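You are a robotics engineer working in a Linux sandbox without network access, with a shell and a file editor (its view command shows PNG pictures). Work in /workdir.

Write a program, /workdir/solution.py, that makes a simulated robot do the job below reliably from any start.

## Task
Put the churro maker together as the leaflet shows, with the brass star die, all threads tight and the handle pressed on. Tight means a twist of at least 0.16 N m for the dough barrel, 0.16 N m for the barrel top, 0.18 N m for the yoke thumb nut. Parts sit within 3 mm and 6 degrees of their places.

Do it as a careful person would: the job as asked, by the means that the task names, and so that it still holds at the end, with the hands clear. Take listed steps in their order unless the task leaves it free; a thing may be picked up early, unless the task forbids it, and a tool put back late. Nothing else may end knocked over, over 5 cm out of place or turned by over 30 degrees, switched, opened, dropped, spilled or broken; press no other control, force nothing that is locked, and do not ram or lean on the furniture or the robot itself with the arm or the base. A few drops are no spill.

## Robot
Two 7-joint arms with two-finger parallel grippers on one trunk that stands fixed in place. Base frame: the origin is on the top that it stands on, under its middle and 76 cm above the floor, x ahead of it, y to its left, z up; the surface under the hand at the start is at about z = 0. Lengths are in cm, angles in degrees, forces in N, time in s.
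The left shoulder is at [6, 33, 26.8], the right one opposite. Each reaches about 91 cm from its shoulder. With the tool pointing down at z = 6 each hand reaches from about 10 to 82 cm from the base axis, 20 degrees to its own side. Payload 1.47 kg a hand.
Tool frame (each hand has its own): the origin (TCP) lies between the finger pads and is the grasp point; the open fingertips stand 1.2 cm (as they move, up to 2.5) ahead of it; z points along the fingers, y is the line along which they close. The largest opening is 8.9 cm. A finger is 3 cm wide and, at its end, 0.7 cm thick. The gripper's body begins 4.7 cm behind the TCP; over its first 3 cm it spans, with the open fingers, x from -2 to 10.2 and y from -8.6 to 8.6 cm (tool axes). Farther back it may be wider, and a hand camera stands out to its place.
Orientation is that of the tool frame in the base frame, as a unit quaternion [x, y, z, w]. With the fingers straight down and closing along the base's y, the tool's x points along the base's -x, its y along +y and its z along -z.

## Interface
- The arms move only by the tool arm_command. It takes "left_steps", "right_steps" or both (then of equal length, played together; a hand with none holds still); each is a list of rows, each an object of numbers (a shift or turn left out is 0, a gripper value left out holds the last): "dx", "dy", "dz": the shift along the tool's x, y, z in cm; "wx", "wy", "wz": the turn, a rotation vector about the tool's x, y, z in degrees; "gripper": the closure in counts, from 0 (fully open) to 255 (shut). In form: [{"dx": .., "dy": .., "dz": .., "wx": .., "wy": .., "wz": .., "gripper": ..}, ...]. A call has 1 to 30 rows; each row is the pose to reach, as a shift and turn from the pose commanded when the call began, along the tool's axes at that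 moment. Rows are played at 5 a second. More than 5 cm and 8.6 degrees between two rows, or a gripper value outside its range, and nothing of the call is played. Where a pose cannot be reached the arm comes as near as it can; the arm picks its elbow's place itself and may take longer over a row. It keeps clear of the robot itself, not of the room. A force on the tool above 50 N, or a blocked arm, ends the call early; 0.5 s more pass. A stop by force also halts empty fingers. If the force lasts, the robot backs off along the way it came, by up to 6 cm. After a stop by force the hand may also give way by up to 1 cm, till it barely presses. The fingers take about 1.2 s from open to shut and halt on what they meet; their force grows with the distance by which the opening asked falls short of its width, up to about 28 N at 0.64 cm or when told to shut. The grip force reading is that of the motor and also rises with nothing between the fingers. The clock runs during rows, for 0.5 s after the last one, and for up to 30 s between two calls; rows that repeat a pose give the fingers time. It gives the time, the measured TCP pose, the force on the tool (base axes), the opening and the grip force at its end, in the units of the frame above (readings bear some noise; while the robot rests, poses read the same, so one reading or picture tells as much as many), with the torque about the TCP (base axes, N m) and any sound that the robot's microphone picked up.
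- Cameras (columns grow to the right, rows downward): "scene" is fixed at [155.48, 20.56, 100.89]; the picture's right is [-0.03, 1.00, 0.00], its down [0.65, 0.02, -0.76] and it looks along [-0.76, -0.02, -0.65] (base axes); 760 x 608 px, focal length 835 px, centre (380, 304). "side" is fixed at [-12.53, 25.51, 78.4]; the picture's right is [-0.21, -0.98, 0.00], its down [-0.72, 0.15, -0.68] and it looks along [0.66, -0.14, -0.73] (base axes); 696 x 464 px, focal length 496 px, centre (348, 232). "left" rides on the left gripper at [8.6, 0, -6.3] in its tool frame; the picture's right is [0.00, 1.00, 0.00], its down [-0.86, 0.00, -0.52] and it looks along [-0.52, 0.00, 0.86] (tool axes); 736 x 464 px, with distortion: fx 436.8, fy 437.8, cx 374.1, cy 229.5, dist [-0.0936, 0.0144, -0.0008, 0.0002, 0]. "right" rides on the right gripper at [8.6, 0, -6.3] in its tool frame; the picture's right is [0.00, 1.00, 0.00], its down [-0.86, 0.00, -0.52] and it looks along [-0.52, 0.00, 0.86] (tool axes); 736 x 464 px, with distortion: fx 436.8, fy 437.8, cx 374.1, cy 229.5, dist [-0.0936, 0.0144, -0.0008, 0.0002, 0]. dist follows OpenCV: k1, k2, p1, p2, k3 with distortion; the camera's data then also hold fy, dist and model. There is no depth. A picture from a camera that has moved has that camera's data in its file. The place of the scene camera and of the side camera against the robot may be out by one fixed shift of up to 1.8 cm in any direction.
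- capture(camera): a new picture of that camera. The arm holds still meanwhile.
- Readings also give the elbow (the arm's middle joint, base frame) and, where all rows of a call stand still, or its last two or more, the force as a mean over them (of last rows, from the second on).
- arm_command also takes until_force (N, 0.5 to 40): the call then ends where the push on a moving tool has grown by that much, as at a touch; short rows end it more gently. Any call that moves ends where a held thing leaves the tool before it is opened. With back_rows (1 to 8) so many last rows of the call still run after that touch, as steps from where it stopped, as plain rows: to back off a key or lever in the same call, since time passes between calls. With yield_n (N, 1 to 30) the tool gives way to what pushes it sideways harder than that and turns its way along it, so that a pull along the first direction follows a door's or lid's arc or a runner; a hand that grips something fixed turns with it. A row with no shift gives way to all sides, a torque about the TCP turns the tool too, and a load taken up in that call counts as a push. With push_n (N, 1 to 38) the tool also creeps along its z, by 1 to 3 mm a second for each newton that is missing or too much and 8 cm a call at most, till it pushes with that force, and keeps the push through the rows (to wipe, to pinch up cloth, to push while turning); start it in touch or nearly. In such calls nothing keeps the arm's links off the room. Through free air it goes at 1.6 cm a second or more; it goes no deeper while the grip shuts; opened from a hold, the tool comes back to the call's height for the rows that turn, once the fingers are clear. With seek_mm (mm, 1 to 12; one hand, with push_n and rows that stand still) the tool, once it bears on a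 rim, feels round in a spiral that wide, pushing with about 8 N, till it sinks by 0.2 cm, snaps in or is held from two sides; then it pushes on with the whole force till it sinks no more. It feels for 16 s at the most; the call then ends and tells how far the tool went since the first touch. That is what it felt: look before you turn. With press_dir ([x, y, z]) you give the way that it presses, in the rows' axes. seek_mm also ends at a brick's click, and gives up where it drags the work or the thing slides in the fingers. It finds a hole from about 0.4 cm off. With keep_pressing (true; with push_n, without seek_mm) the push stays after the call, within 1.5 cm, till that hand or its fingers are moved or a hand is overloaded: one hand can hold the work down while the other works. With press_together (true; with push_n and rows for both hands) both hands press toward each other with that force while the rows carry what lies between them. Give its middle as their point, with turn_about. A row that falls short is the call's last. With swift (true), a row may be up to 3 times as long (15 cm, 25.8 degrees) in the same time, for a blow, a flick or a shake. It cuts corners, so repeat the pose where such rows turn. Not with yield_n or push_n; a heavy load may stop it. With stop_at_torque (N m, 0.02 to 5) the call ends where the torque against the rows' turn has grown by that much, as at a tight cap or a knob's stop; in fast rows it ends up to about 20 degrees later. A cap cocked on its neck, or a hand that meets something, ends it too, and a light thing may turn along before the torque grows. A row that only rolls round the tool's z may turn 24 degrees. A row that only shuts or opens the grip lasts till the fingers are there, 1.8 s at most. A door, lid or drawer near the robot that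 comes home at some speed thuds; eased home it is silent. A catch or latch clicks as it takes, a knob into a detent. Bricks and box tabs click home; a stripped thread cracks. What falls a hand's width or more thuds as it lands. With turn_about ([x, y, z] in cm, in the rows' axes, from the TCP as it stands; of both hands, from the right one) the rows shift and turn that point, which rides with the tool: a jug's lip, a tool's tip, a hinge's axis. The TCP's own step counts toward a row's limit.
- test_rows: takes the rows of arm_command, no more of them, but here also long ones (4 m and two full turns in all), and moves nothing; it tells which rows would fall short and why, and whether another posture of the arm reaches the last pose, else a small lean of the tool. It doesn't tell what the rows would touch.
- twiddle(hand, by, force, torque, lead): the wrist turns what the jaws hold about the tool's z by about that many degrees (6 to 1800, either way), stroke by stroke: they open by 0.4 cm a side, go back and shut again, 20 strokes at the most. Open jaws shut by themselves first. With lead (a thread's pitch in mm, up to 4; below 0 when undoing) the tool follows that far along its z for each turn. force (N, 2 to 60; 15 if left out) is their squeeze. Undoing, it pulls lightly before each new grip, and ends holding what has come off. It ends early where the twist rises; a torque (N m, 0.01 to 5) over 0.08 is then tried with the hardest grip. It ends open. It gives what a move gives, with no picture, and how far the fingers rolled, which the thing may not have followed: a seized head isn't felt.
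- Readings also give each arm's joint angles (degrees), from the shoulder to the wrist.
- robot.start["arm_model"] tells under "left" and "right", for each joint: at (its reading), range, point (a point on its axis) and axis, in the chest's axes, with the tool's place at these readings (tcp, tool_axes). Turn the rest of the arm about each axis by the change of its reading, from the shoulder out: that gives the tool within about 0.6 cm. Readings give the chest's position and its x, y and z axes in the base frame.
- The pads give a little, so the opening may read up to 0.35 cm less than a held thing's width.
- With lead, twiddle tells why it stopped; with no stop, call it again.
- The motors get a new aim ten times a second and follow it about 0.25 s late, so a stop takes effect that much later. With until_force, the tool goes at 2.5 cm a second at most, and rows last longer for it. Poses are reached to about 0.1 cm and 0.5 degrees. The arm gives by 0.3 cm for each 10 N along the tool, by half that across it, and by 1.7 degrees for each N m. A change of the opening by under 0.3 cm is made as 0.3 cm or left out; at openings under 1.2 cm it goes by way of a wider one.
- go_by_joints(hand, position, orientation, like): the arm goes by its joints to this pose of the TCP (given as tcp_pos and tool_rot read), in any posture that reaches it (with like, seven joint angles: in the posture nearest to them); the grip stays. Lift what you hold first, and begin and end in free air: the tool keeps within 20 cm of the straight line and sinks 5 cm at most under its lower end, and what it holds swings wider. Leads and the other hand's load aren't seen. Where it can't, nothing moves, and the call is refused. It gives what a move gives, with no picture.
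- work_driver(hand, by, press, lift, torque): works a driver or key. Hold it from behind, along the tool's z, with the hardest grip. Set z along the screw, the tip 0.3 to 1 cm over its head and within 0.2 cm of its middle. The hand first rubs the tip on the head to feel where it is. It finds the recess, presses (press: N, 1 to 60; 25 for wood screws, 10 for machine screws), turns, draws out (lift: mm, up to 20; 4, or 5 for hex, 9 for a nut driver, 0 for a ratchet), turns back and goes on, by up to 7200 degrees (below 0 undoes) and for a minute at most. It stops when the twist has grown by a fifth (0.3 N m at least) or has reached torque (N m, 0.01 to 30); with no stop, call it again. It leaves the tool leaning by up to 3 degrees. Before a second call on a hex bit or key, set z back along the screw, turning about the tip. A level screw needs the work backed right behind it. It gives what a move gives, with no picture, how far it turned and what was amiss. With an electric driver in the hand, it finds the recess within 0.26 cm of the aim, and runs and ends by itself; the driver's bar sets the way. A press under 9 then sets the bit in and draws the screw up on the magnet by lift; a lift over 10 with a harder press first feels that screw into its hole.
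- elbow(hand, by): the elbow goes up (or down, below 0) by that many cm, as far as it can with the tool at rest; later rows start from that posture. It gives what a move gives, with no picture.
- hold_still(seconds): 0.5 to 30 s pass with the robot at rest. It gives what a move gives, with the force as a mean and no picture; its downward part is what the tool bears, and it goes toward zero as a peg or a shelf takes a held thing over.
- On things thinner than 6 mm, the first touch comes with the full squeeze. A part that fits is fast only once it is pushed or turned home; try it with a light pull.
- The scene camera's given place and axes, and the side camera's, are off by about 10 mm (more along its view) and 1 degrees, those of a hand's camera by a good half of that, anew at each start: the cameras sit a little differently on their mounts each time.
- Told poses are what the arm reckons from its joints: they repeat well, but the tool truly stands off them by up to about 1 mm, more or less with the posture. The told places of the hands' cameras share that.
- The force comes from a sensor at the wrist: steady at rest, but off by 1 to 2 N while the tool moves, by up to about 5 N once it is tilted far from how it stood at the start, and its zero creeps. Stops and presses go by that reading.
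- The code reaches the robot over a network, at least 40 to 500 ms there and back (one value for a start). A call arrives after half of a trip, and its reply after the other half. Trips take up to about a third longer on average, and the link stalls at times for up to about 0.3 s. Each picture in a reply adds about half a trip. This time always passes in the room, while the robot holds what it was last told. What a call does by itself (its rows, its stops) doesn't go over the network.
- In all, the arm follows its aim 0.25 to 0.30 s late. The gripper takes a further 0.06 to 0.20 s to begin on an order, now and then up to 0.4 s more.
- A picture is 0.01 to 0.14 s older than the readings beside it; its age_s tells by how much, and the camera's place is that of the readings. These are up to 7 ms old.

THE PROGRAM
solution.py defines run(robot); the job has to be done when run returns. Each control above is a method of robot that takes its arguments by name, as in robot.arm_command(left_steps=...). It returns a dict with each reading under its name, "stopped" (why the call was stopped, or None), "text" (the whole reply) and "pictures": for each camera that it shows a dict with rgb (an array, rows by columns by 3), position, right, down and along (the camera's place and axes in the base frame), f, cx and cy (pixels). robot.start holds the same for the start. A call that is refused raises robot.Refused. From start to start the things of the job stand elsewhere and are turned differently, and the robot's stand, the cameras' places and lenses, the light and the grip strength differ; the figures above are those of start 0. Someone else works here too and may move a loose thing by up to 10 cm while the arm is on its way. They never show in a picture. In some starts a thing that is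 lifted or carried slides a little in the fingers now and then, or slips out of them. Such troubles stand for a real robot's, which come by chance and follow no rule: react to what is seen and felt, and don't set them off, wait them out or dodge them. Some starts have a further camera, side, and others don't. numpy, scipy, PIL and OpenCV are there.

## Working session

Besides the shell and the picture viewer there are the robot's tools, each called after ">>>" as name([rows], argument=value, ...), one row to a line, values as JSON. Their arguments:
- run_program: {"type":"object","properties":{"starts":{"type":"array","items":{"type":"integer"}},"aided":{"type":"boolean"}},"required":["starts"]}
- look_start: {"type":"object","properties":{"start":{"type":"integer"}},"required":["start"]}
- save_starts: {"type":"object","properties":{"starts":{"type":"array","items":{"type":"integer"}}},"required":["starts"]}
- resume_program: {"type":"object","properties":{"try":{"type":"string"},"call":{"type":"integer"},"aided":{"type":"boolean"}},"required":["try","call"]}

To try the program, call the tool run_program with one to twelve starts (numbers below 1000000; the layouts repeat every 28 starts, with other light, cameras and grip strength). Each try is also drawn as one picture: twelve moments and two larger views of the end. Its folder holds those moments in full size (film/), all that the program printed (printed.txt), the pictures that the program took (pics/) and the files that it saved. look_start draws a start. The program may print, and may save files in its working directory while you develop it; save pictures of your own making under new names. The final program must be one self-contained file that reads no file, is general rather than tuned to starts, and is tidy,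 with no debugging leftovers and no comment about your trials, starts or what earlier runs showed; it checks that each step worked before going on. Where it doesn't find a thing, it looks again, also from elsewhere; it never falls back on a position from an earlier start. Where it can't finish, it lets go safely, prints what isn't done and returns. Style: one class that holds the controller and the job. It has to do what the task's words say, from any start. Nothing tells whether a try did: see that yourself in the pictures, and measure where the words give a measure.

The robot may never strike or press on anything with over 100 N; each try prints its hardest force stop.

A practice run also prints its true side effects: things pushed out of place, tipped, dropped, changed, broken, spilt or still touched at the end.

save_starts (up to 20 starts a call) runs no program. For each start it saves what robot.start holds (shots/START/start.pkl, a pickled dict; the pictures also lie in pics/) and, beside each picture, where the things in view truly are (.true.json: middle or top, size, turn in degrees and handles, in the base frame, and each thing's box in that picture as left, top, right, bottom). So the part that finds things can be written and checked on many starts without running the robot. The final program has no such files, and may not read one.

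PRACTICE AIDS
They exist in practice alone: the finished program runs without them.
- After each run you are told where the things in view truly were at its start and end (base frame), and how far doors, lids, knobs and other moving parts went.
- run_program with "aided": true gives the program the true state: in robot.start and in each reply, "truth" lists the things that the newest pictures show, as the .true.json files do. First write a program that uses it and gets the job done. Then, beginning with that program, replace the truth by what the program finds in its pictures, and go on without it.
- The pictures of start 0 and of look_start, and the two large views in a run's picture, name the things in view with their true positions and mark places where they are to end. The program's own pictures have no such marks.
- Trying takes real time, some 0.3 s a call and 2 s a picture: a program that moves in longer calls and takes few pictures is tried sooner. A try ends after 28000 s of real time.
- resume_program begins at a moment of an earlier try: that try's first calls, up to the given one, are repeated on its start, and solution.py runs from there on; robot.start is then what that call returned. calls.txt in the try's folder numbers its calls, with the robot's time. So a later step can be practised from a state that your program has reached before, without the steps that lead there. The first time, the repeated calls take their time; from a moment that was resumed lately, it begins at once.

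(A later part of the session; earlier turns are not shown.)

```bash
cd /workdir && ls && cat dev/build.sh && wc -l src/* && cat src/f_motion.py
```

```text
dev
pics
runs
shots
solution.py
src
start0
v
#!/bin/bash
# build.sh [extra dev files...] -> solution.py ; always also writes dev/sol.py (pure program, importable)
cd /workdir; cat src/[a-z]_*.py > dev/sol.py; cat dev/sol.py "$@" > solution.py; python3 -c "import ast;ast.parse(open('solution.py').read())"; wc -l solution.py
  213 src/a_geometry.py
  124 src/b_things.py
  191 src/c_robot.py
  243 src/d_vision.py
  114 src/e_find.py
  247 src/f_motion.py
  242 src/g_survey.py
  464 src/h_carry.py
 1838 total

# ---------------------------------------------------------------- the controller and the job

HANDS = ("left", "right")
PARKED = {"left": 0, "right": -60}    # where an idle arm faces
TABLE = make_solid(boxes=[box((-200, 200), (-200, 200), (-50, 0), DARK)], step=50)
POLE = make_solid([tube(0, 5.5, 0, 8, DARK), tube(0, 2.5, 8, 100, DARK, -1)],
                  [box((-12, 8), (-4, 4), (8, 13), DARK)], step=5)
ARM_FOOT = make_solid([tube(0, 6.5, 0, 1.5, WHITE), tube(0, 5.0, 1.5, 19, WHITE)], step=5)
IDLE_ARM = make_solid([tube(0, 10, 19, 40, WHITE)],
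                      [box((-12, 6), (-17, 17), (21, 45), WHITE), box((-18, 42), (-9, 9), (38, 85), WHITE)], step=10)
UNSEEN_HEIGHT = 26.0    # nothing on the table stands taller than the leaflet
LIFT = 2.5
PRESS = 40    # N, for the handle
ATTEMPTS = 14
# Where to feel for a seat, as shifts between the fingers (x) and across them (y), where it is less sure.
PROBES = np.array(sorted(disc(0 * Z, 0.2, 0.06), key=lambda probe: norm(probe * [1.7, 1, 0]))[:17])


class ChurroAssembler:
    def __init__(self, robot):
        self.robot = robot
        self.mishaps = RuntimeError, robot.Refused    # those after which it tries again
        self.state = robot.start
        chest = np.array(robot.start["chest position"])
        self.arms = {hand: make_arm(robot.start["arm_model"][hand], chest) for hand in HANDS}
        self.mounts = {}
        self.hand = "left"
        self.things = []
        self.fixtures = [(POLE, np.eye(4))] + [(ARM_FOOT, shift(arm.point[0] * FLAT)) for arm in self.arms.values()]
        self.stand = None
        self.held = None
        self.last_done = None
        self.way_back = None
        self.sounds = []
        self.unseen_height = UNSEEN_HEIGHT

    # ------------------------------------------------------------ readings and plain moves

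    @property
    def other_hand(self):
        return HANDS[self.hand == HANDS[0]]

    @property
    def arm(self):
        return self.arms[self.hand]

    @property
    def tool(self):
        pose = shift(self.reading("tcp_pos"))
        pose[:3, :3] = Rotation.from_quat(self.reading("tool_rot")).as_matrix()
        return pose

    def reading(self, name):
        return np.array(self.state[f"{self.hand}_{name}"], float)

    def command(self, control, **arguments):
        """Calls a control and tells why it stopped early, if it did."""
        self.state = getattr(self.robot, control)(**arguments)
        stopped = self.state["stopped"] or ""
        self.sounds += [line for line in self.state["text"].splitlines() if "heard" in line]
        if self.held and ("left the tool" in stopped or self.reading("opening") < self.held.opening - 0.35):
            self.note_slip()
        return stopped

    def note_slip(self):
        held, thing = self.held, self.held.thing
        thing.pose = fallen(thing.kind.solid, self.tool @ held.pose, self.obstacles())
        thing.lost, self.held = True, None
        raise RuntimeError(f"the {thing.kind.name} slipped out of the fingers")

    def play(self, rows, **options):
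        return self.command("arm_command", **{f"{self.hand}_steps": rows}, **options)

    def glide(self, target, step=2.0, opening=None, **options):
        """Moves the tool along a straight line, step cm to the row."""
        while True:
            change = inverse(self.tool) @ target
            values = np.r_[change[:3, 3], turn_of(change)]
            count = int(max(norm(values[:3]) / step, norm(values[3:]) / 7)) + 1
            rows = [make_row(values * (i + 1) / count, opening) for i in range(count)]
            stopped = self.play(rows[:30], **options)
            if stopped or count <= 30:
                return stopped

    def set_opening(self, opening):
        self.play([make_row(opening=opening)])

    def look(self):
        """A view from the working hand's camera, once that has come to rest."""
        expected = (self.tool @ CAMERA)[:3, 3]
        for _ in range(3):
            picture = self.robot.capture(camera=self.hand)["pictures"][self.hand]
            if norm(picture["position"] - expected) < 0.3:
                break
            self.command("hold_still", seconds=0.5)
            expected = np.array(picture["position"])
        fingers = [(finger_solid(self.reading("opening")), self.tool)]
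        if self.held:
            fingers.append((self.held.thing.kind.solid, self.tool @ self.held.pose))
        return make_view(picture, self.mounts.get(self.hand), fingers)

    # ------------------------------------------------------------ ways that keep clear

    def obstacles(self, without=None):
        parked = shift(self.arms[self.other_hand].point[0] * FLAT) @ turn(PARKED[self.other_hand] * Z)
        return [(TABLE, shift(self.unseen_height * Z)), (IDLE_ARM, parked)] + self.solids(without)

    def solids(self, without=None):
        """The things that rest somewhere known, as (solid, pose) pairs."""
        return self.fixtures + [(thing.kind.hull, thing.pose) for thing in self.things
                                if not (thing is without or thing.lost or self.held and thing is self.held.thing)]

    def gaps(self, joints):
        """The room left around the arm, its hand and what that holds, in each of these postures."""
        riders = [gripper_balls(round(float(self.reading("opening")), 1))]
        if self.held:
            riders.append(np.insert(apply(self.held.pose, self.held.thing.kind.solid.filling), 3, 0.2, axis=1))
        gaps = clearance(*body_balls(self.arm, joints, riders), self.obstacles())
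        return np.minimum(gaps, self.shoulder_gaps(joints) + 1)

    def shoulder_gaps(self, joints):
        """The room between the shoulder's housing and the leaflet, the one thing that stands so tall."""
        sheets = [(LEAFLET, leaflet.pose) for leaflet in self.named("leaflet")]
        return clearance(*link_balls(self.arm, joints, SHOULDER_BALLS), sheets)

    def strain(self, joints):
        """A cost for awkward postures, and for those that bring the shoulder's housing near the leaflet."""
        gaps = self.shoulder_gaps(joints)
        return np.where(gaps < 0.5, np.inf, awkwardness(joints) + 5 * ramp(gaps, 1.7, 0.5))

    def ease_of(self, tools, room):
        """Postures for tool poses, and a cost for each that is endless where it can't be taken."""
        joints, usable = solve(self.arm, tools)
        usable[usable] = self.gaps(joints[usable]) > room
        return joints, np.where(usable, self.strain(joints), np.inf)

    def raised(self, tool, heights):
        """Postures above a tool pose, drawn in toward the shoulder or out from it where they must be."""
        inward = unit((self.arm.point[0] - tool[:3, 3]) * FLAT)
        draws = (0, 2, -2, 5, -5, 9, -9, 14)
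        poses = [shift(max(z - tool[2, 3], 0) * Z + draw * inward) @ tool for z, draw in product(heights, draws)]
        joints, reached = solve(self.arm, np.array(poses))
        return [each[ok][0] if ok.any() else None
                for each, ok in zip(joints.reshape(len(heights), -1, 7), reached.reshape(len(heights), -1))]

    def ways(self, ends):
        """Chains of postures between two tool poses: straight, ever higher, first out sideways, or turning aside."""
        yield []
        heights = np.arange(ends[:, 2, 3].min() + 3, 46, 3.5)
        ups, downs = (self.raised(end, heights) for end in ends)
        for up, down in zip(ups, downs):
            yield from ([up], [down], [up, down])
        for a in range(0, 360, 45):
            out, *rises = self.raised(shift(apply(turn(a * Z), 6 * X)) @ ends[0], [0, *heights[::2]])
            yield from ([out, rise, down] for rise, down in zip(rises, downs[::2]))
        middle = ends[:, :3, 3].mean(0)
        for hub in sorted(disc(middle, 24, 8), key=lambda point: norm(point - middle)):
            for z, up, down in list(zip(heights, ups, downs))[::2]:
                turning, reached = solve(self.arm, np.array([shift(hub + z * Z - end[:3, 3]) @ end for end in ends]))
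                if reached.all():
                    yield [up, *turning, down]

    def way_to(self, goal):
        """The first chain of postures to goal that keeps well clear of everything, or else the clearest."""
        start = self.reading("joint angles")
        ends = forward(self.arm, np.array([start, goal]))[0]
        end_gaps = self.gaps(np.array([start, goal]))
        best, most, enough = None, 0.6, 2.7 if self.held else 1.7
        for way in (via + [goal] for via in self.ways(ends) if all(posture is not None for posture in via)):
            if most > enough or best and len(way) > 3 >= len(best):
                break
            joints = np.vstack([np.linspace(a, b, int((abs(b - a) / JOINT_STEP).max()) + 2)
                                for a, b in zip([start] + way, way)])
            places = forward(self.arm, joints)[0][:, None, :3, 3]
            gaps = self.gaps(joints)
            excused = (end_gaps - 0.15 + 0.1 * norm(places - ends[:, :3, 3])).min(1)    # the ends may be tight
            room = gaps[gaps < excused].min(initial=np.inf)
            if room > most:
                best, most = way, room
        if best is None:
            raise RuntimeError("there is no clear way")
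        return best

    def swing(self, goal, splits=2):
        start = self.reading("joint angles")
        if abs(goal - start).max() < 0.5:
            return
        tool = forward(self.arm, goal[None])[0][0]
        try:
            stopped = self.command("go_by_joints", hand=self.hand, position=tool[:3, 3].tolist(), like=goal.tolist(),
                                   orientation=Rotation.from_matrix(tool[:3, :3]).as_quat().tolist())
        except self.robot.Refused:
            if not splits:
                raise
            self.swing((start + goal) / 2, splits - 1)
            return self.swing(goal, splits - 1)
        if stopped:
            raise RuntimeError(f"a move was stopped: {stopped}")

    def travel(self, target):
        joints, reached = solve(self.arm, target[None])
        if not reached[0]:
            raise RuntimeError("a pose is out of reach")
        for posture in self.way_to(joints[0]):
            self.swing(posture)

    def travel_to_any(self, tools, costs):
        """Goes to the cheapest of these tool poses to which a way is clear; tells which that was."""
        for index in np.argsort(costs)[:min(np.isfinite(costs).sum(), 6)]:
            try:
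                way = self.way_to(solve(self.arm, tools[[index]])[0][0])
            except RuntimeError:
                continue
            with suppress(self.robot.Refused):
                for posture in way:
                    self.swing(posture)
                return index
        return None

    def effort(self, joints):
        """A cost for the way to each posture."""
        return (abs(joints - self.reading("joint angles")) / JOINT_STEP).max(1) / 60

    def park(self):
        """Takes the working hand up and aside."""
        self.flip(False)
        facing = turn(PARKED[self.hand] * Z)
        roll = turn(np.clip(self.reading("joint angles")[6], -140, 140) * self.arm.side * Z)
        self.travel(shift(self.arm.point[0] * FLAT) @ facing @ shift([30, 0, 40]) @ POINT_DOWN @ roll)

    def flip(self, flipped):
        """Turns the shoulder's housing to the outer or inner side, behind the upper arm as that stands upright."""
        if flipped != self.arm.flipped:
            first, last = (np.array([-20, 0, 20, bend, 0, bend, self.reading("joint angles")[6]]) for bend in (85, 90))
            for posture in self.way_to(first + self.arm.flipped * FLIP) + [last + flipped * FLIP]:
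                self.swing(posture)
            self.arm.flipped = flipped

    def use_hand(self, hand, flipped=False):
        if hand != self.hand:
            self.park()
            self.hand = hand
        if hand not in self.mounts:
            self.calibrate_closely(self.calibrate())
        self.flip(flipped)
```

```bash
cd /workdir && cat src/c_robot.py && cat dev/x_flip.py
```

```text
# ---------------------------------------------------------------- the robot's own shape

FULL_OPENING = 8.9
CAMERA = shift([8.6, 0, -6.3]) @ turn(-31.1 * Y) @ turn(90 * Z)    # in the tool frame
POINT_DOWN = turn(180 * X)
JOINT_STEP = np.array([1.5, 1.5, 2, 2, 3, 3, 7])    # each moves some part of the hand by about 1.5 cm
ROLL_SWING = 0.145    # the first joint swings along by this share when rows roll the hand
FLIP = np.array([180, 0, -180, 0, 0, 0, 0])    # takes the shoulder's housing to the arm's outer side
# Balls that fill the right arm as it points straight up: the joint they ride on, x, y, z from it, radius.
SHOULDER_BALLS = np.array([
    (1, 0, 7.9, 0, 6), (1, 0, 7.8, 5, 6.3), (1, 0, 6.9, 10, 6.8), (1, 0, 4.5, 15, 6.6), (1, 0, 2, 19, 6)])
ARM_BALLS = np.array([
    (1, 0, 0.5, 15.5, 5), (1, 0, 0, 21, 4.8), (2, 2.5, 0, -4, 5), (2, 5.2, 0, 0, 5.1), (3, 0, -6.5, 0, 5.1),
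    (3, -3.5, -7.5, 5, 4.7), (3, -7, -6.5, 11, 4.7), (3, -7.7, 0, 13, 4.6), (4, 0, 0, -16, 4.3),
    (4, 0, -0.5, -11.5, 4.3), (4, 0, -5, -11, 4.3), (4, 0, -5.5, -5.5, 4.3), (4, 0, -5, 0, 4.5),
    (5, 0, 0.5, 0, 4.6), (5, -4, 0, 0, 4.5), (5, -7.6, 0, -0.5, 4.6), (5, -7.6, 0, 4.5, 4.5)])


def tip_ahead(opening):
    """How far the fingertips stand ahead of the TCP: they swing on links 5.5 cm long."""
    return np.sqrt(5.5 ** 2 - (opening / 2 - 0.9) ** 2) - 3.0


def finger_solid(opening):
    """The fingers, a little oversize, as they hide things from the hand's camera."""
    half, tip = opening / 2, tip_ahead(opening)
    blocks = [(1.7, -0.12, 0.85, tip - 4.2, tip + 0.15), (1.2, 0.0, 1.5, tip - 4.2, tip - 0.3),
              (2.0, 0.1, 2.1, tip - 6.0, tip - 3.7), (1.3, 1.0, 4.2, tip - 9.0, tip - 4.2)]
    return bare_solid(boxes=[box((-x, x), sorted((s * (half + a), s * (half + b))), (z0, z1), DARK)
                             for x, a, b, z0, z1 in blocks for s in (-1, 1)])


@lru_cache(maxsize=None)
def gripper_balls(opening):
    """Balls (x, y, z, radius) in the tool frame that fill the gripper and its camera."""
    half, tip = opening / 2, tip_ahead(opening)
    side = [(x, half + 0.33, tip - z, 0.33)
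            for x, z in product((-1.25, -0.62, 0, 0.62, 1.25), (0.3, 1.0, 1.8, 2.7, 3.6))]
    side += [(x, half + 0.75, tip - z, 0.5) for x, z in product((-0.45, 0.45), (1.1, 2.0, 2.9))]
    side += [(x, half + 1.1 + k * (0.9 - half), tip - 4.6 - k * (tip + 3), 0.8)
             for x, k in product((-1.05, 0, 1.05), (0, 0.25, 0.5))]
    side += [(0, half + 2.4, tip - 5.9, 1.2), (0, half / 2 + 5.2, -6.8, 1.3), (0, 5.5, -8.8, 1.6)]
    side += [(0, 1.0, -6.6, 2.0), (0, 3.0, -6.7, 2.1), (0, 2.3, -9.5, 3.1), (0, 1.2, -13, 3.9)]
    side += [(8.9, 0.9, -7.2, 1.8), (9.9, 0.7, -8.8, 1.9)]
    middle = [(7.2, 0, -9.8, 1.3), (5.0, 0, -11, 1.4), (-4.2, 0, -9.8, 2.2), (-4.2, 0, -12, 2.2)]
    return np.array(side + [(x, -y, z, r) for x, y, z, r in side] + middle)


def tool_gaps(tools, balls, obstacles):
    """The room around balls that ride on the tool, for each of very many tool poses."""
    return np.concatenate([clearance(apply(some, balls[:, :3]), balls[:, 3], obstacles)
                           for some in np.array_split(tools, len(tools) // 500 + 1)])


def make_arm(model, chest):
    axis = unit(np.array(model["axis"], float))
    return Record(at=np.array(model["at"], float), limits=np.array(model["range"], float).T, axis=axis,
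                  flipped=False, side=np.sign(axis[0, 2]),    # the left arm mirrors the right
                  cross=np.array([np.cross(np.eye(3), a) for a in axis]),
                  point=np.vstack([model["point"], model["tcp"]]) + chest,
                  tool=np.array(model["tool_axes"], float).T)


def forward(arm, joints):
    """Tool poses, joint places and joint axes for a stack of postures."""
    count = len(joints)
    angles = np.radians(joints - arm.at)[:, :, None, None]
    turns = np.eye(3) + np.sin(angles) * arm.cross + (1 - np.cos(angles)) * (arm.cross @ arm.cross)
    points, axes = np.empty((count, 7, 3)), np.empty((count, 7, 3))
    rotation, place = np.eye(3), arm.point[0]
    for i in range(7):
        points[:, i], axes[:, i] = place, rotation @ arm.axis[i]
        rotation = rotation @ turns[:, i]
        place = place + rotation @ (arm.point[i + 1] - arm.point[i])
    tools = np.tile(np.eye(4), (count, 1, 1))
    tools[:, :3, :3], tools[:, :3, 3] = rotation @ arm.tool, place
    return tools, points, axes


def solve(arm, tools, first=None):
    """Postures for a stack of tool poses, and which of them reach: elbow up, or with the first joint as given."""
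    offset = tools[:, :3, 3] - 20 * tools[:, :3, 2] - arm.point[0]
    joints = np.tile([0.0, 10, 0, 100, 0, 60, 0], (len(tools), 1))
    joints[:, 0] = heading(offset) * arm.side
    low, high = arm.limits + [[6], [-6]]
    low[[1, 2, 3, 4, 6]] = -42, -50, 28, -120, -1e4    # the upper arm never leans far back
    high[[2, 4, 6]] = 50, 120, 1e4
    ease = np.array([1, 1, 0.3, 1, 0.8, 1, 2])
    if arm.flipped:    # the elbow then leans outward, which keeps the first and third joints off their stops
        first = np.minimum(joints[:, 0] - 12, -6)
    if first is not None:
        joints[:, 0], ease[[0, 2]], low[2], high[2] = first, (0, 1), -80, 80
    now, _, axes = forward(arm, joints)
    joints[:, 6] = np.degrees(np.arctan2((np.cross(now[:, :3, 0], tools[:, :3, 0]) * axes[:, 6]).sum(1)
                                         + (np.cross(now[:, :3, 1], tools[:, :3, 1]) * axes[:, 6]).sum(1),
                                         (now[:, :3, :2] * tools[:, :3, :2]).sum((1, 2))))
    for step in range(26):
        if step < 18:
            joints[:, [2, 4]] *= 0.75
        now, points, axes = forward(arm, joints)
        error = np.c_[(tools - now)[:, :3, 3] / 20,
                      np.radians(turn_of(tools[:, :3, :3] @ now[:, :3, :3].transpose(0, 2, 1)))]
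        rates = np.concatenate([np.cross(axes, now[:, None, :3, 3] - points) / 20, axes], 2) * ease[:, None]
        gram = rates.transpose(0, 2, 1) @ rates + 1e-3 * np.eye(6)
        change = np.degrees(rates @ np.linalg.solve(gram, error[..., None]))[..., 0] * ease
        change *= 30 / np.maximum(abs(change).max(1, keepdims=True), 30)
        joints = np.clip(joints + change, low, high)
    joints[:, 6] = wrap(joints[:, 6])
    joints[:, 1] *= -1 if arm.flipped else 1
    return joints + arm.flipped * FLIP, (norm(error) < 0.005) & (abs(joints[:, 6]) < 166)


def link_balls(arm, joints, balls):
    """Centres and radii of balls that ride on the arm's links."""
    _, points, axes = forward(arm, joints)
    link, (x, y, z) = balls[:, 0].astype(int), balls[:, 1:4].T[..., None]
    across, along = axes[:, link | 1], axes[:, (link + 1) & ~1] * arm.side
    return points[:, link] + x * np.cross(across, along) + y * arm.side * across + z * along, balls[:, 4]


def body_balls(arm, joints, riders):
    """Centres and radii of balls that fill the arm, with riders: balls given in the tool frame."""
    balls = np.vstack([(0, 0, -19, 4.3), *riders])
    centres, radii = link_balls(arm, joints, ARM_BALLS)
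    return np.concatenate([apply(forward(arm, joints)[0], balls[:, :3]), centres], 1), np.r_[balls[:, 3], radii]


def awkwardness(joints):
    """A cost for a stretched or folded arm and for a twisted, straight or wound-up wrist."""
    return (ramp(joints[:, 3], 60, 30) + ramp(joints[:, 3], 155, 175) + ramp(joints[:, 1], -25, -45)
            + abs(joints[:, 4]) / 90 + ramp(joints[:, 5], 25, 0) + ramp(abs(joints[:, 6]), 130, 170))


def make_row(values=(), opening=None):
    row = dict(zip(("dx", "dy", "dz", "wx", "wy", "wz"), map(float, values)))
    if opening is not None:
        row["gripper"] = float(255 * ramp(opening, FULL_OPENING, 0))
    return row


# ---------------------------------------------------------------- grasps

SPARE = 1.2    # how much wider than a part the fingers open
SPINS = 24
FINE_PLACES = list(product((0, -1, 1), (0.5, *np.linspace(0, 1, 12))))


@lru_cache(maxsize=2)
def grasps_of(name):
    """Tool poses in a part's frame and their costs, by band, lean, fine place and spin about its axis."""
    leans = np.arange(-165, 181, 15)
    spins = np.array([turn(a * Z) for a in np.arange(SPINS) * 360 / SPINS])
    poses = np.empty((len(BANDS[name]), len(leans), len(FINE_PLACES), SPINS, 4, 4))
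    costs = np.full(poses.shape[:4], np.inf)
    for index in np.ndindex(poses.shape[:3]):
        grip, lean, (aside, share) = BANDS[name][index[0]], leans[index[1]], FINE_PLACES[index[2]]
        length, tip, reach = grip.top - grip.bottom, tip_ahead(grip.width), 1.4 - 2.5 * grip.margin
        depth = 0.2 - length / 2 + share * (length + 0.3)
        pose = turn(lean * Y) @ POINT_DOWN @ shift([aside * reach, 0, depth - tip])
        poses[index] = spins @ grip.pose @ pose
        x, _, z = apply(inverse(pose), np.linspace(-Z, Z, 30) * length / 2).T
        margin = grip.margin * (0.4 + abs(np.sin(np.radians(lean))))
        covered = length * np.mean(np.minimum(1.5 - abs(x), tip - z) > margin)
        if covered > 0.2:
            cost = 0.15 * abs(aside) + 1.5 * ramp(covered, min(0.9 * length, 2.2), 0.2) ** 2 + 0.1 * share
            costs[index][::1 if grip.is_round else SPINS // 2] = cost
    for grip, pose, cost in zip(BANDS[name], poses, costs):
        usable, balls = np.isfinite(cost), gripper_balls(grip.width)
        gaps = tool_gaps(pose[usable], balls + (balls[:, 3:] > 1) * [0, 0, 0, 0.3], [(KINDS[name].solid, np.eye(4))])
        cost[usable] += np.where(gaps < -0.05, np.inf, 0)
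    return poses, costs


def unsteadiness(name):
    """A cost for the grasps in which a part swings between the pads as it is pushed onto its seat."""
    off_centre = np.array([grip.pose[0, 3] != 0 for grip in BANDS[name]])
    return 3.0 * (off_centre[:, None, None, None] | (tilt_of(grasps_of(name)[0]) < 160))


def settlings(thing, step):
    """How a part may move as the fingers shut: not at all, or, if it is a bar, by rolling to suit their slant."""
    onto_face = -wrap(heading(thing.pose[2, 2:0:-1]), 90)
    rolls = [0] if step.is_round else [0, onto_face] if abs(onto_face) > 8 else [0, -26, 26]
    return [turned(np.eye(4), roll * X, thing.kind.solid.centre) for roll in rolls]


def standoff(solid, grasp):
    """The shift back along the tool that takes the fingertips clear of a part."""
    x, _, z = apply(inverse(grasp), solid.cloud).T
    return shift(-max(4.5 - z[abs(x) < 4].min(initial=0), 5.5) * Z)

def run(robot):
    c=ChurroAssembler(robot); c.unseen_height=0.
    for c.hand in HANDS: c.glide(shift(max(36-c.tool[2,3],0)*Z)@c.tool,3.0)
    for c.hand in HANDS[::-1]: c.park()
    c.add_thing('leaflet',shift([38.57,27.36,.6])@turn(45.5*Z)@turn(60*X)); c.set_opening(8.9)
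    for T in np.array([[[0.40544, 0.70851, 0.57761, 79.49], [0.67576, -0.65783, 0.33258, 28.25], [0.61561, 0.25549, -0.74549, 9.09], [0.0, 0.0, 0.0, 1.0]], [[0.49881, -0.71001, 0.49706, 78.27], [-0.50107, -0.70419, -0.50304, 15.45], [0.70719, 0.00186, -0.70702, 7.64], [0.0, 0.0, 0.0, 1.0]]]):
        c.flip(True); c.travel(T)
        for i in range(4):
            try: c.command('elbow',hand='left',by=3); print('  #0 el',c.state['text'].split(chr(10))[0][:100],c.state['text'].split(chr(10))[-1][:100],c.reading('elbow'))
            except robot.Refused as e: pass
            if c.glide(T@shift((i+1)*1.05*Z),.35,until_force=4): break
        c.glide(T,1.0); c.flip(False)
    c.park()
run=recorded(run)
```

```bash
cd /workdir && cat src/h_carry.py
```

```text
    # ------------------------------------------------------------ choosing a grasp

    def imagined(self, hand, flipped=False):
        """A copy of the controller to plan with, which works with this hand."""
        planner = copy(self)
        planner.hand, planner.arms = hand, {**self.arms, hand: copy(self.arms[hand])}
        planner.arm.flipped = flipped
        return planner

    def grasp_costs(self, thing, pose, rise):
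        """What it costs to have each grasp on a part in this pose, and to lift it by rise."""
        name = thing.kind.name
        tools, usable = pose @ grasps_of(name)[0], np.isfinite(grasps_of(name)[1])
        lean, slant = 180 - tilt_of(tools), abs(90 - angle_between(tools[..., :3, 1], Z))
        costs = np.where(usable & (lean < 62) & (slant < 28), 0.7 * (lean / 45) ** 2 + lean / 150 + slant / 30, np.inf)
        obstacles = self.obstacles(thing)
        tried = np.isfinite(costs).any(2)
        outward = shift(0.7 * unit((pose[:3, 3] - self.arm.point[0]) * FLAT))    # the fine places stray so far
        middle, reach = outward @ tools[:, :, 0][tried], np.zeros(tried.shape)
        for stop in (middle @ shift(1.2 * Z), middle @ shift(-7 * Z), shift((rise + 1) * Z) @ middle):
            joints, reached = solve(self.arm, stop)
            gaps = clearance(*body_balls(self.arm, joints, []), obstacles)
            reach[tried] += np.where(reached & (gaps > 0.5), self.strain(joints) / 4 + ramp(gaps, 3, 0) / 4, np.inf)
        joints, reached = solve(self.arm, shift(15 * Z) @ middle)
        reach[tried] += 2.5 * (reached & (self.gaps(joints) < 1))    # no room to come from above
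        costs += reach[:, :, None]
        for grip, tool, cost in zip(BANDS[name], tools, costs):
            wide = gripper_balls(grip.width + SPARE)
            shutting = np.vstack([gripper_balls(grip.width + SPARE / 2), gripper_balls(grip.width)])
            body = wide[wide[:, 3] > 1] + [0, 0, 0, 0.5]
            balls = np.vstack([wide[wide[:, 3] <= 1], shutting[shutting[:, 2] > 1.5], body, body - [0, 0, 5, 0]])
            tried = np.isfinite(cost)
            gaps = tool_gaps(tool[tried], balls, obstacles)
            lever = norm(pose[:2, :3] @ (grip.pose[:3, 3] - thing.kind.solid.centre))
            cost[tried] += np.where(gaps < -0.06, np.inf, 0.8 * ramp(gaps, 0.35, -0.05) ** 2 + lever / 8)
        return costs

    def free_spots(self, thing, count):
        """Clear, flat places for a part that suit the arms in use, the handiest first."""
        points = disc(self.stand.pose[:3, 3], 45, 1.5)
        foot = min(norm(thing.kind.solid.cloud[:, :2]).max() + 1, 5)
        outline = ConvexHull(np.vstack([apply(pose, solid.cloud if solid is BOARD_HULL else Z[None])[:, :2]
                                        for solid, pose in self.solids(thing)])).equations
        inland = -(points[:, :2] @ outline[:, :2].T + outline[:, 2]).max(1)    # the table's edge is no nearer
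        usable = inland > foot
        for board in self.named("board"):
            beyond = (abs(apply(inverse(board.pose), points)[:, :2]) - BOARD.boxes[0, 3:5]).max(1)
            usable = np.where(beyond < -foot - 1, True, usable & (beyond > foot))
            points[beyond < 0, 2] = BOARD_TOP
        others = [pair for pair in self.solids(thing) if pair[0] is not BOARD_HULL]
        room = clearance(points[:, None] + [[0, 0, 1], [0, 0, 8]], foot, others)
        stretch = np.max([abs(norm((points - self.arms[hand].point[0]) * FLAT) - 50) for hand in self.mounts], 0)
        costs = np.where(usable & (room > 0.5), norm(points - thing.pose[:3, 3]) / 40 - room / 4
                         + 2 * ramp(stretch, 10, 22) + 2 * ramp(inland, 22, 4) - 0.5 * points[:, 2], np.inf)
        spots = []
        while len(spots) < count and np.isfinite(costs).any():
            spots.append(points[costs.argmin()])
            costs[norm(points - spots[-1]) < 9] = np.inf
        return spots

    def free_poses(self, thing, turns, count=3):
        """Poses, on so many free spots, in which a part would lie clear of all else."""
        solid, others = thing.kind.solid, self.solids(thing)
        poses = [rest_pose(solid, rest, spot) for spot, rest in product(self.free_spots(thing, count), turns)]
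        return [pose for pose in poses if clearance(apply(pose, solid.filling)[None] + Z, 0.8, others)[0] > 0]

    def goals_for(self, thing, step):
        """Where a part may be taken: to its seat, or to where it can be gripped anew."""
        yield Record(pose=self.seat(step, (step.rest + step.inside) / 2), cost=0.0, is_seat=True)
        for pose in self.free_poses(thing, rests(UPRIGHT if step.is_round else (0 * X, 180, 45))):
            yield Record(pose=pose, cost=1.0, is_seat=False)
        for pose in self.free_poses(thing, rests((90 * Y, 360, 60))) if tilt_of(thing.pose) > 55 else ():
            yield Record(pose=pose, cost=3.0, is_seat=False)
            if tilt_of(thing.pose) > 135:
                yield Record(pose=shift(1.2 * Z) @ pose, cost=6.0, is_seat=False)    # the fingers touch down first

    def plan(self, thing, step, aside=False):
        """The best hand, grasp and goal for a part; the cost is endless if there is none."""
        grasps, grasp_costs = grasps_of(step.name)
        folds = SPINS if step.is_round else 2    # how many spins look alike
        shape = grasp_costs.shape[:3] + (folds, -1)
        best = Record(cost=np.inf, hand=self.hand, flipped=False)
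        for flipped, hand, (settled, settle) in product((False, True), HANDS, enumerate(settlings(thing, step))):
            handicap = 1.2 * (hand == "right") + 0.3 * thing.troubles[hand] + settled + 3 * flipped
            if handicap >= best.cost:
                continue
            planner, pose = self.imagined(hand), thing.pose @ settle
            taking = handicap + grasp_costs + self.imagined(hand, flipped).grasp_costs(thing, pose, LIFT)
            for miss in thing.misses:
                apart = abs(pose @ grasps - miss).max((-1, -2))
                taking += 0.7 * (apart < 0.45) + 0.6 * (apart < 2.1)
            for goal in self.goals_for(thing, step):
                if taking.min() + goal.cost >= best.cost:
                    break
                putting = planner.grasp_costs(thing, goal.pose, step.hover - step.rest if goal.is_seat else LIFT)
                putting = (putting + goal.is_seat * unsteadiness(step.name)).reshape(shape)
                if goal.is_seat:
                    seating = grasp_costs.reshape(shape) + putting.min(3, keepdims=True)
                else:
                    goal.cost += min((seating + putting if tilt_of(goal.pose) > 45 else seating).min(), 10)
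                costs = goal.cost + taking.reshape(shape) + putting.min(3, keepdims=True)
                if costs.min() < best.cost and not (goal.is_seat and (aside or settled)):
                    *index, fold, spin = np.unravel_index(costs.argmin(), costs.shape)
                    last_fold = putting[tuple(index)][:, spin].argmin()
                    best = Record(cost=costs.min(), hand=hand, flipped=flipped, grip=BANDS[step.name][index[0]],
                                  grasp=grasps.reshape(-1, 4, 4)[costs.argmin()], settle=settle, goal=goal,
                                  spin=turn((last_fold - fold) * 360 / folds * Z))
        return best

    # ------------------------------------------------------------ taking and putting

    def seat(self, step, height):
        return self.stand.pose @ shift([step.x, 0, height])

    def feel_to(self, target, step=0.15, force=4):
        """Moves slowly toward a tool pose till the hand meets something; tells how far short it stays."""
        self.glide(target, step, until_force=force)
        return norm((target - self.tool)[:3, 3])

    def reach_for(self, thing, grasp, grip):
        """Brings the open fingers around a part, after a last look at it."""
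        solid, back = thing.kind.solid, standoff(thing.kind.solid, grasp)
        self.travel(thing.pose @ grasp @ back)
        sureness, pose = best_fit(solid, [(thing.pose, [0.08, 0.08, 0.01, 0.02, 0.02, 1])], [self.look()],
                                  self.solids(thing))
        if sureness < 0.12:
            raise RuntimeError(f"the {thing.kind.name} isn't where it was")
        thing.pose = pose
        self.glide(pose @ grasp @ back @ shift(Z), 0.3, grip.width + SPARE)
        self.way_back = pose @ grasp @ back
        if self.feel_to(pose @ grasp, 0.35) > 0.25:
            raise RuntimeError(f"the fingers met something on the way to the {thing.kind.name}")

    def shut_on(self, grip):
        """Shuts the fingers, and tells whether they hold something of the right width."""
        self.set_opening(grip.width - 1)
        return -0.5 < self.reading("opening") - grip.width < 0.3 + 0.3 * (not grip.is_round)

    def pick(self, thing, step, plan):
        grip = plan.grip
        deeper = shift(-0.08 * (grip.margin == 0) * Z)    # a pinch goes right down to what the part lies on
        thing.misses.append(thing.pose @ plan.settle @ plan.grasp)    # till it has worked
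        self.reach_for(thing, deeper @ plan.settle @ plan.grasp, grip)
        if not self.shut_on(grip):
            raise RuntimeError(f"the fingers didn't get the {step.name}")
        thing.misses.pop()
        rise = max(step.hover - thing.pose[2, 3], LIFT) if norm((thing.pose - self.seat(step, 0))[:2, 3]) < 1 else LIFT
        taken = inverse(self.tool) @ thing.pose @ plan.settle
        self.held = Record(thing=thing, grip=grip, taken=taken, pose=taken,
                           opening=min(self.reading("opening"), grip.width))
        self.way_back, thing.fast = None, False
        if self.glide(shift(rise * Z) @ self.tool, 0.5, until_force=15):
            self.release()
            raise RuntimeError(f"the {step.name} is caught on something")

    def check_held(self):
        """Looks at the part in the fingers, and gives that view."""
        view = self.look()
        if not self.refit_held(view):
            raise RuntimeError(f"the {self.held.thing.kind.name} has turned in the fingers")
        return view

    def refit_held(self, view):
        """Measures how the part sits in the fingers, where it may have slid; tells whether it is seen."""
        held, solid = self.held, self.held.thing.kind.solid
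        local = copy(view)
        local.told, local.fingers = inverse(self.tool) @ view.told, [(view.fingers[0][0], np.eye(4))]
        down = -self.tool[2, :3]
        slides = np.arange(0.7, (held.grip.bottom - held.grip.top) * down @ held.taken[:3, 2], 0.35)
        guesses = [(held.pose, [0.1, 0.05, 0.02, 0.2, 0.5, 2])]
        guesses += [(shift(slide * down) @ turned(held.taken, swing * Y, 1.5 * Z), [0.5, 0.05, 0.5, 0.5, 10, 5])
                    for slide, swing in [*product((0, 0.35), (0, 8, -8, 17, -17)), *product(slides, [0])]]
        _, pose = best_fit(solid, guesses, [local], favour=1.12)
        seen = agreement(solid, pose, local, blur=1.5)[1] > LIKELY    # by its edges alone: it may glare
        if seen:
            held.pose = pose
        return seen

    def release(self):
        held, self.held = self.held, None
        held.thing.pose = self.tool @ held.pose
        self.way_back = self.tool @ standoff(held.thing.kind.solid, inverse(held.pose))
        self.back_off(held.grip.width + SPARE)

    def back_off(self, opening):
        self.set_opening(opening)
        if self.way_back is not None:
            self.glide(self.way_back, 1.0)
        self.way_back = None

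    def put_down(self, pose):
        """Sets the held part down in this pose."""
        self.travel(shift(LIFT * Z) @ pose @ inverse(self.held.pose))
        self.refit_held(self.look())
        target = pose @ inverse(self.held.pose)
        self.glide(shift((LIFT - 0.5) * Z) @ target)
        self.feel_to(shift(-2 * Z) @ target, force=3)
        self.release()

    def line_up(self, step, spin):
        """Holds the part over its seat and measures both; gives the seat's pose as seen from there."""
        hover = self.seat(step, step.hover) @ spin @ inverse(self.held.pose)
        self.travel(hover)
        views = [self.check_held()]
        asides = np.array([apply(turn(a * Z), 6 * X) + Z for a in range(0, 360, 30)])
        tools = np.array([shift(aside) @ hover for aside in asides])
        mouth = disc(self.seat(step, 0)[:3, 3], 2.5, 0.8) + (step.rim - 0.2) * Z
        costs = 0.1 * self.ease_of(tools, 1.0)[1] - [sees(views[0], mouth - aside).mean() for aside in asides]
        if self.travel_to_any(tools, costs) is not None:
            views.append(self.look())
        if not self.refit_stand(views) and self.is_in_sight(self.stand, views):
            self.locate(self.stand)
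        seat, mate = self.seat(step, 0), self.named(step.mate)[0]
        if mate is not self.stand:
            pose = mate.pose
            if self.is_in_sight(mate, views):
                pose = refine(mate.kind.solid, pose, views, [0.1, 0.1, 0.01, 0.02, 0.02, 0.5], (6, 4, 3, 2, 2),
                              self.solids(mate))
            seat[:2, 3] = apply(pose, mate.kind.solid.height * Z)[:2]
        return seat @ spin

    def insert(self, step, spin):
        """Lowers the held part onto its mate; where it only bears on the rim, it feels around."""
        for _ in range(2):
            seat = self.line_up(step, spin)
            self.travel(shift(step.hover * Z) @ seat @ inverse(self.held.pose))
            self.check_held()
            aim = seat @ inverse(self.held.pose)
            height, lowest = step.hover - 0.2, step.rest - 0.8
            for probe in apply(turn(heading(aim[:, 1]) * Z), PROBES):
                self.glide(shift(probe + height * Z) @ aim)
                for _ in range(3):
                    short = self.feel_to(shift(probe + lowest * Z) @ aim)
                    sunk, height = height - lowest - short, lowest + short
                    if height < step.inside:
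                        return True
                    if sunk < 0.5 or height > step.rim:
                        break
                height += 0.25
                self.glide(shift(probe + height * Z) @ aim)
            self.glide(shift((step.hover - height) * Z) @ self.tool, 0.5, until_force=15)
        return False

    def carry(self, thing, step, aside=False):
        """Takes a part to its seat, or to where it can be gripped better."""
        plan = self.plan(thing, step, aside)
        if plan.hand != self.hand:
            self.use_hand(plan.hand, plan.flipped)
            self.locate(thing)
            plan = self.plan(thing, step, aside)
        if np.isinf(plan.cost):
            if aside or not self.make_room(thing, step):
                thing.lost = True
                raise RuntimeError(f"the {step.name} can't be gripped where it seems to lie")
            return
        self.use_hand(plan.hand, plan.flipped)
        self.pick(thing, step, plan)
        self.flip(False)
        if not plan.goal.is_seat:
            return self.put_down(plan.goal.pose @ plan.spin)
        thing.offers += 1
        self.sounds.clear()
        if not self.insert(step, plan.spin):
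            raise RuntimeError(f"the {step.name} didn't go onto the {step.mate}")
        self.release()

    def make_room(self, thing, step):
        """Takes away a loose part that keeps the fingers from this one; tells whether there was one."""
        steps = {each.name: each for each in STEPS}
        loose = [other for other in self.things
                 if other.kind.name in steps and not (other is thing or other.fitted or other.lost)]
        for other in sorted(loose, key=lambda each: norm((each.pose - thing.pose)[:3, 3]))[:3]:
            planner = copy(self)
            planner.things = [each for each in self.things if each is not other]
            if np.isfinite(planner.plan(thing, step).cost):
                self.locate(other)
                self.carry(other, steps[other.kind.name], aside=True)
                return True
        return False

    def lay_aside(self):
        """Puts the held part down on a free spot, as upright as the arm can, or else where it was taken."""
        thing, grasp = self.held.thing, inverse(self.held.pose)
        as_held = self.tool @ self.held.pose
        as_held[:3, 3] = 0
        for rest in (np.eye(4), as_held):
            poses = np.array(self.free_poses(thing, [turn(a * Z) @ rest for a in range(0, 360, 20)], 5))
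            if len(poses):
                joints, costs = self.ease_of(shift(Z) @ poses @ grasp, 0.6)
                if np.isfinite(costs).any():
                    return self.put_down(poses[np.argmin(costs + self.effort(joints))])
        return self.put_down(thing.pose)

    def recover(self):
        """Leaves the hand empty and clear of the things."""
        with suppress(*self.mishaps):
            if self.held:
                self.lay_aside()
        with suppress(*self.mishaps):
            if self.held:
                self.feel_to(shift(-self.tool[2, 3] * Z) @ self.tool, 0.25)
                self.release()
        self.back_off(min(self.reading("opening") + 1 + SPARE, FULL_OPENING))

    # ------------------------------------------------------------ making fast

    def widest_stroke(self, thing, grasp, grip):
        """The spin of a grasp from which the hand can turn a part farthest, and how far that is."""
        joints, reached = solve(self.arm, np.array([thing.pose @ turn(a * Z) @ grasp for a in (0, 90)]))
        if not reached.any():
            return np.eye(4), 0
        sweep = np.tile(joints[reached][0], (15, 1))
        sweep[:, 6] = np.linspace(-157.5, 157.5, 15) * self.arm.side
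        balls = body_balls(self.arm, sweep, [gripper_balls(grip.width + SPARE)])
        clear = clearance(*balls, self.obstacles(thing)) > 0.3
        tools = forward(self.arm, sweep)[0]
        swung, _ = solve(self.arm, tools, sweep[:, 0] + ROLL_SWING * (sweep[:, 6] - sweep[0, 6]))
        most = np.cumprod(self.shoulder_gaps(swung) > 0.7).sum()
        lengths = [np.cumprod(clear[first:first + most]).sum() - 1 for first in range(len(clear))]
        return turn(heading((inverse(thing.pose) @ tools[np.argmax(lengths)])[:, 0]) * Z), max(lengths) // 2 * 45

    def twist(self, angle, pace, pitch=0.0, **options):
        """Rolls the hand about its axis, pace degrees to the row, following a thread of this pitch."""
        angles = np.linspace(0, angle, int(np.ceil(abs(angle) / pace)) + 1)[1:]
        return self.play([make_row([0, 0, pitch * a / 360, 0, 0, a]) for a in angles], **options)

    def is_tight(self, step, idle):
        """Turns on in small steps till the steady twist is well above what the step asks for."""
        for _ in range(10):
            self.twist(2, 1)
            if self.reading("torque")[2] - idle > step.tight + 0.07:
                return True
        return False

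    def screw(self, thing, step):
        """Screws a part down stroke by stroke, slowly at the last, till it is tight."""
        grip = BANDS[step.name][0]
        height = (inverse(self.stand.pose) @ thing.pose)[2, 3]
        tips = max(grip.bottom + 0.4, grip.top - 2) - (height - step.seat)
        grasp = shift((tips + tip_ahead(grip.width)) * Z) @ POINT_DOWN
        thing.pose = levelled(thing.pose)
        spin, stroke = self.widest_stroke(thing, grasp, grip)
        if stroke < 90:
            self.use_hand(self.other_hand)
            raise RuntimeError(f"one hand has no room to turn the {step.name}")
        self.reach_for(thing, spin @ grasp, grip)
        start, idle = self.tool, self.reading("torque")[2]
        first = self.reading("joint angles")[6]
        thread = THREAD_LENGTH if height > step.rest - 0.12 else height - step.seat - 0.1
        easy = thread / step.pitch * 360 - 135
        for done in range(0, int(THREAD_LENGTH / step.pitch * 360) + 540, stroke):
            if not self.shut_on(grip):
                raise RuntimeError(f"the fingers didn't get the {step.name}")
            angle = 0
            while angle < stroke - 3 and not thing.fast:
                pace = 22.5 if easy - done - angle > 20 else 4.5
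                way = min(stroke - angle, 30 * pace, easy - done - angle if pace > 5 else stroke)
                if self.twist(way, pace, step.pitch, stop_at_torque=0.12):
                    easy = 0
                    if abs(self.reading("joint angles")[6] - first) > stroke - 20:
                        break
                    thing.fast = self.is_tight(step, idle)
                angle = max(abs(self.reading("joint angles")[6] - first), angle + 5)
            self.set_opening(grip.width + SPARE)
            if thing.fast:
                thing.pose[2, 3], self.way_back[:3, :3] = step.seat, self.tool[:3, :3]
                return self.back_off(grip.width + SPARE)
            self.twist(-abs(self.reading("joint angles")[6] - first), 23)
            if norm((self.tool - start)[:3, 3]) > 0.25:
                self.glide(start)
        self.back_off(grip.width + SPARE)
        self.locate(thing)
        if (inverse(self.stand.pose) @ thing.pose)[2, 3] > step.rest - 0.15:
            self.carry(thing, step)

    def centre_on(self, thing, step):
        """Pinches the die's rim from two sides, which nudges the equally wide gasket around its boss."""
        die, grip = self.named(step.mate)[0], BANDS[step.mate][0]
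        grasp = shift((grip.top - 0.35 + tip_ahead(grip.width)) * Z) @ POINT_DOWN
        across = heading((inverse(die.pose) @ self.stand.pose)[:, 0])
        for side in (-40, 40):
            grasps = np.array([turn((across + side + half) * Z) @ grasp for half in (0, 180)])
            joints, costs = self.ease_of(shift(5 * Z) @ die.pose @ grasps, 0.5)
            self.reach_for(die, grasps[np.argmin(costs + self.effort(joints))], grip)
            self.shut_on(grip)
            self.back_off(grip.width + SPARE)
        thing.fast = True

    def press_on(self, thing, _):
        """Presses on the handle with the shut fingertips; it is home once it has been heard to snap."""
        middle = shift(apply(thing.pose, (HANDLE.height + tip_ahead(0)) * Z))
        tools = np.array([middle @ turn((heading(thing.pose[:, 0]) + a) * Z) @ POINT_DOWN for a in (0, 180)])
        target = tools[self.ease_of(shift(2 * Z) @ tools, 0.5)[1].argmin()]
        self.set_opening(0)
        self.travel(shift(2 * Z) @ target)
        self.way_back = self.tool
        self.glide(shift(-1.8 * Z) @ target, 0.1, until_force=PRESS)
        thing.fast = any("snap" in sound or "click" in sound for sound in self.sounds)
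        self.back_off(0)

    # ------------------------------------------------------------ the job

    def sits(self, thing, step, height, slack=1.0):
        """Whether a part is over its seat, upright and no higher than this."""
        error = inverse(self.seat(step, height)) @ thing.pose
        aligned = step.is_round or abs(wrap(heading(error[:, 0]), 180)) < 4
        return aligned and -1 < error[2, 3] < 0.2 and max(norm(error[:2, 3]) / 0.25, tilt_of(error) / 4.5) < slack

    def advance(self, step, thing):
        """Looks at a part and does what comes next for it."""
        fasten = self.screw if step.pitch else {"gasket": self.centre_on, "handle": self.press_on}.get(step.name)
        is_gasket = step.name == "gasket"
        if self.is_on_stand(thing):
            self.flip(False)
        elif not thing.lost:
            plan = self.plan(thing, step)
            self.use_hand(plan.hand, plan.flipped)
        self.locate(thing)
        if (thing.fast or not fasten) and self.sits(thing, step, step.seat + 0.05):
            thing.pose, thing.fitted = shift((step.seat - thing.pose[2, 3]) * Z) @ levelled(thing.pose), True
        elif thing.fast and not is_gasket:
            raise LookupError(f"the {step.name} is fast, but not in its place")
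        elif fasten and not thing.fast and self.sits(thing, step, step.rest + 0.15, 1 + is_gasket):
            fasten(thing, step)
        elif thing.offers and not self.is_on_stand(thing) and self.last_done and not self.last_done[0].pitch:
            thing.offers = 0
            self.do_step(*self.last_done)    # the failed offer may have upset the part below
        else:
            self.carry(thing, step, aside=thing.offers > 1 and self.is_on_stand(thing))

    def do_step(self, step, thing):
        """Works on a part, looking afresh after each action, till it is seen in its place and fast."""
        thing.fitted = False
        for _ in range(ATTEMPTS):
            try:
                self.advance(step, thing)
            except self.mishaps as trouble:
                print(f"Trying again: {trouble}.")
                thing.troubles[self.hand] += 1
                self.recover()
            if thing.fitted:
                self.last_done, thing.offers = (step, thing), 0
                return
        raise LookupError(f"the {step.name} didn't get into its place")

    def run(self):
        steps = list(STEPS)
        try:
            self.survey()
            while steps:
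                step, seat = steps[0], self.seat(steps[0], 0)
                parts = [each for each in self.named(step.name) if not each.fitted]
                self.do_step(step, min(parts, key=lambda part: (part.lost, norm((part.pose - seat)[:3, 3]))))
                print(f"The {steps.pop(0).name} is in place.")
        except (LookupError, *self.mishaps) as trouble:
            print(f"Giving up: {trouble}. Not fitted: {', '.join(step.name for step in steps)}.")
            self.recover()
        with suppress(*self.mishaps):
            self.park()


def run(robot):
    ChurroAssembler(robot).run()
```

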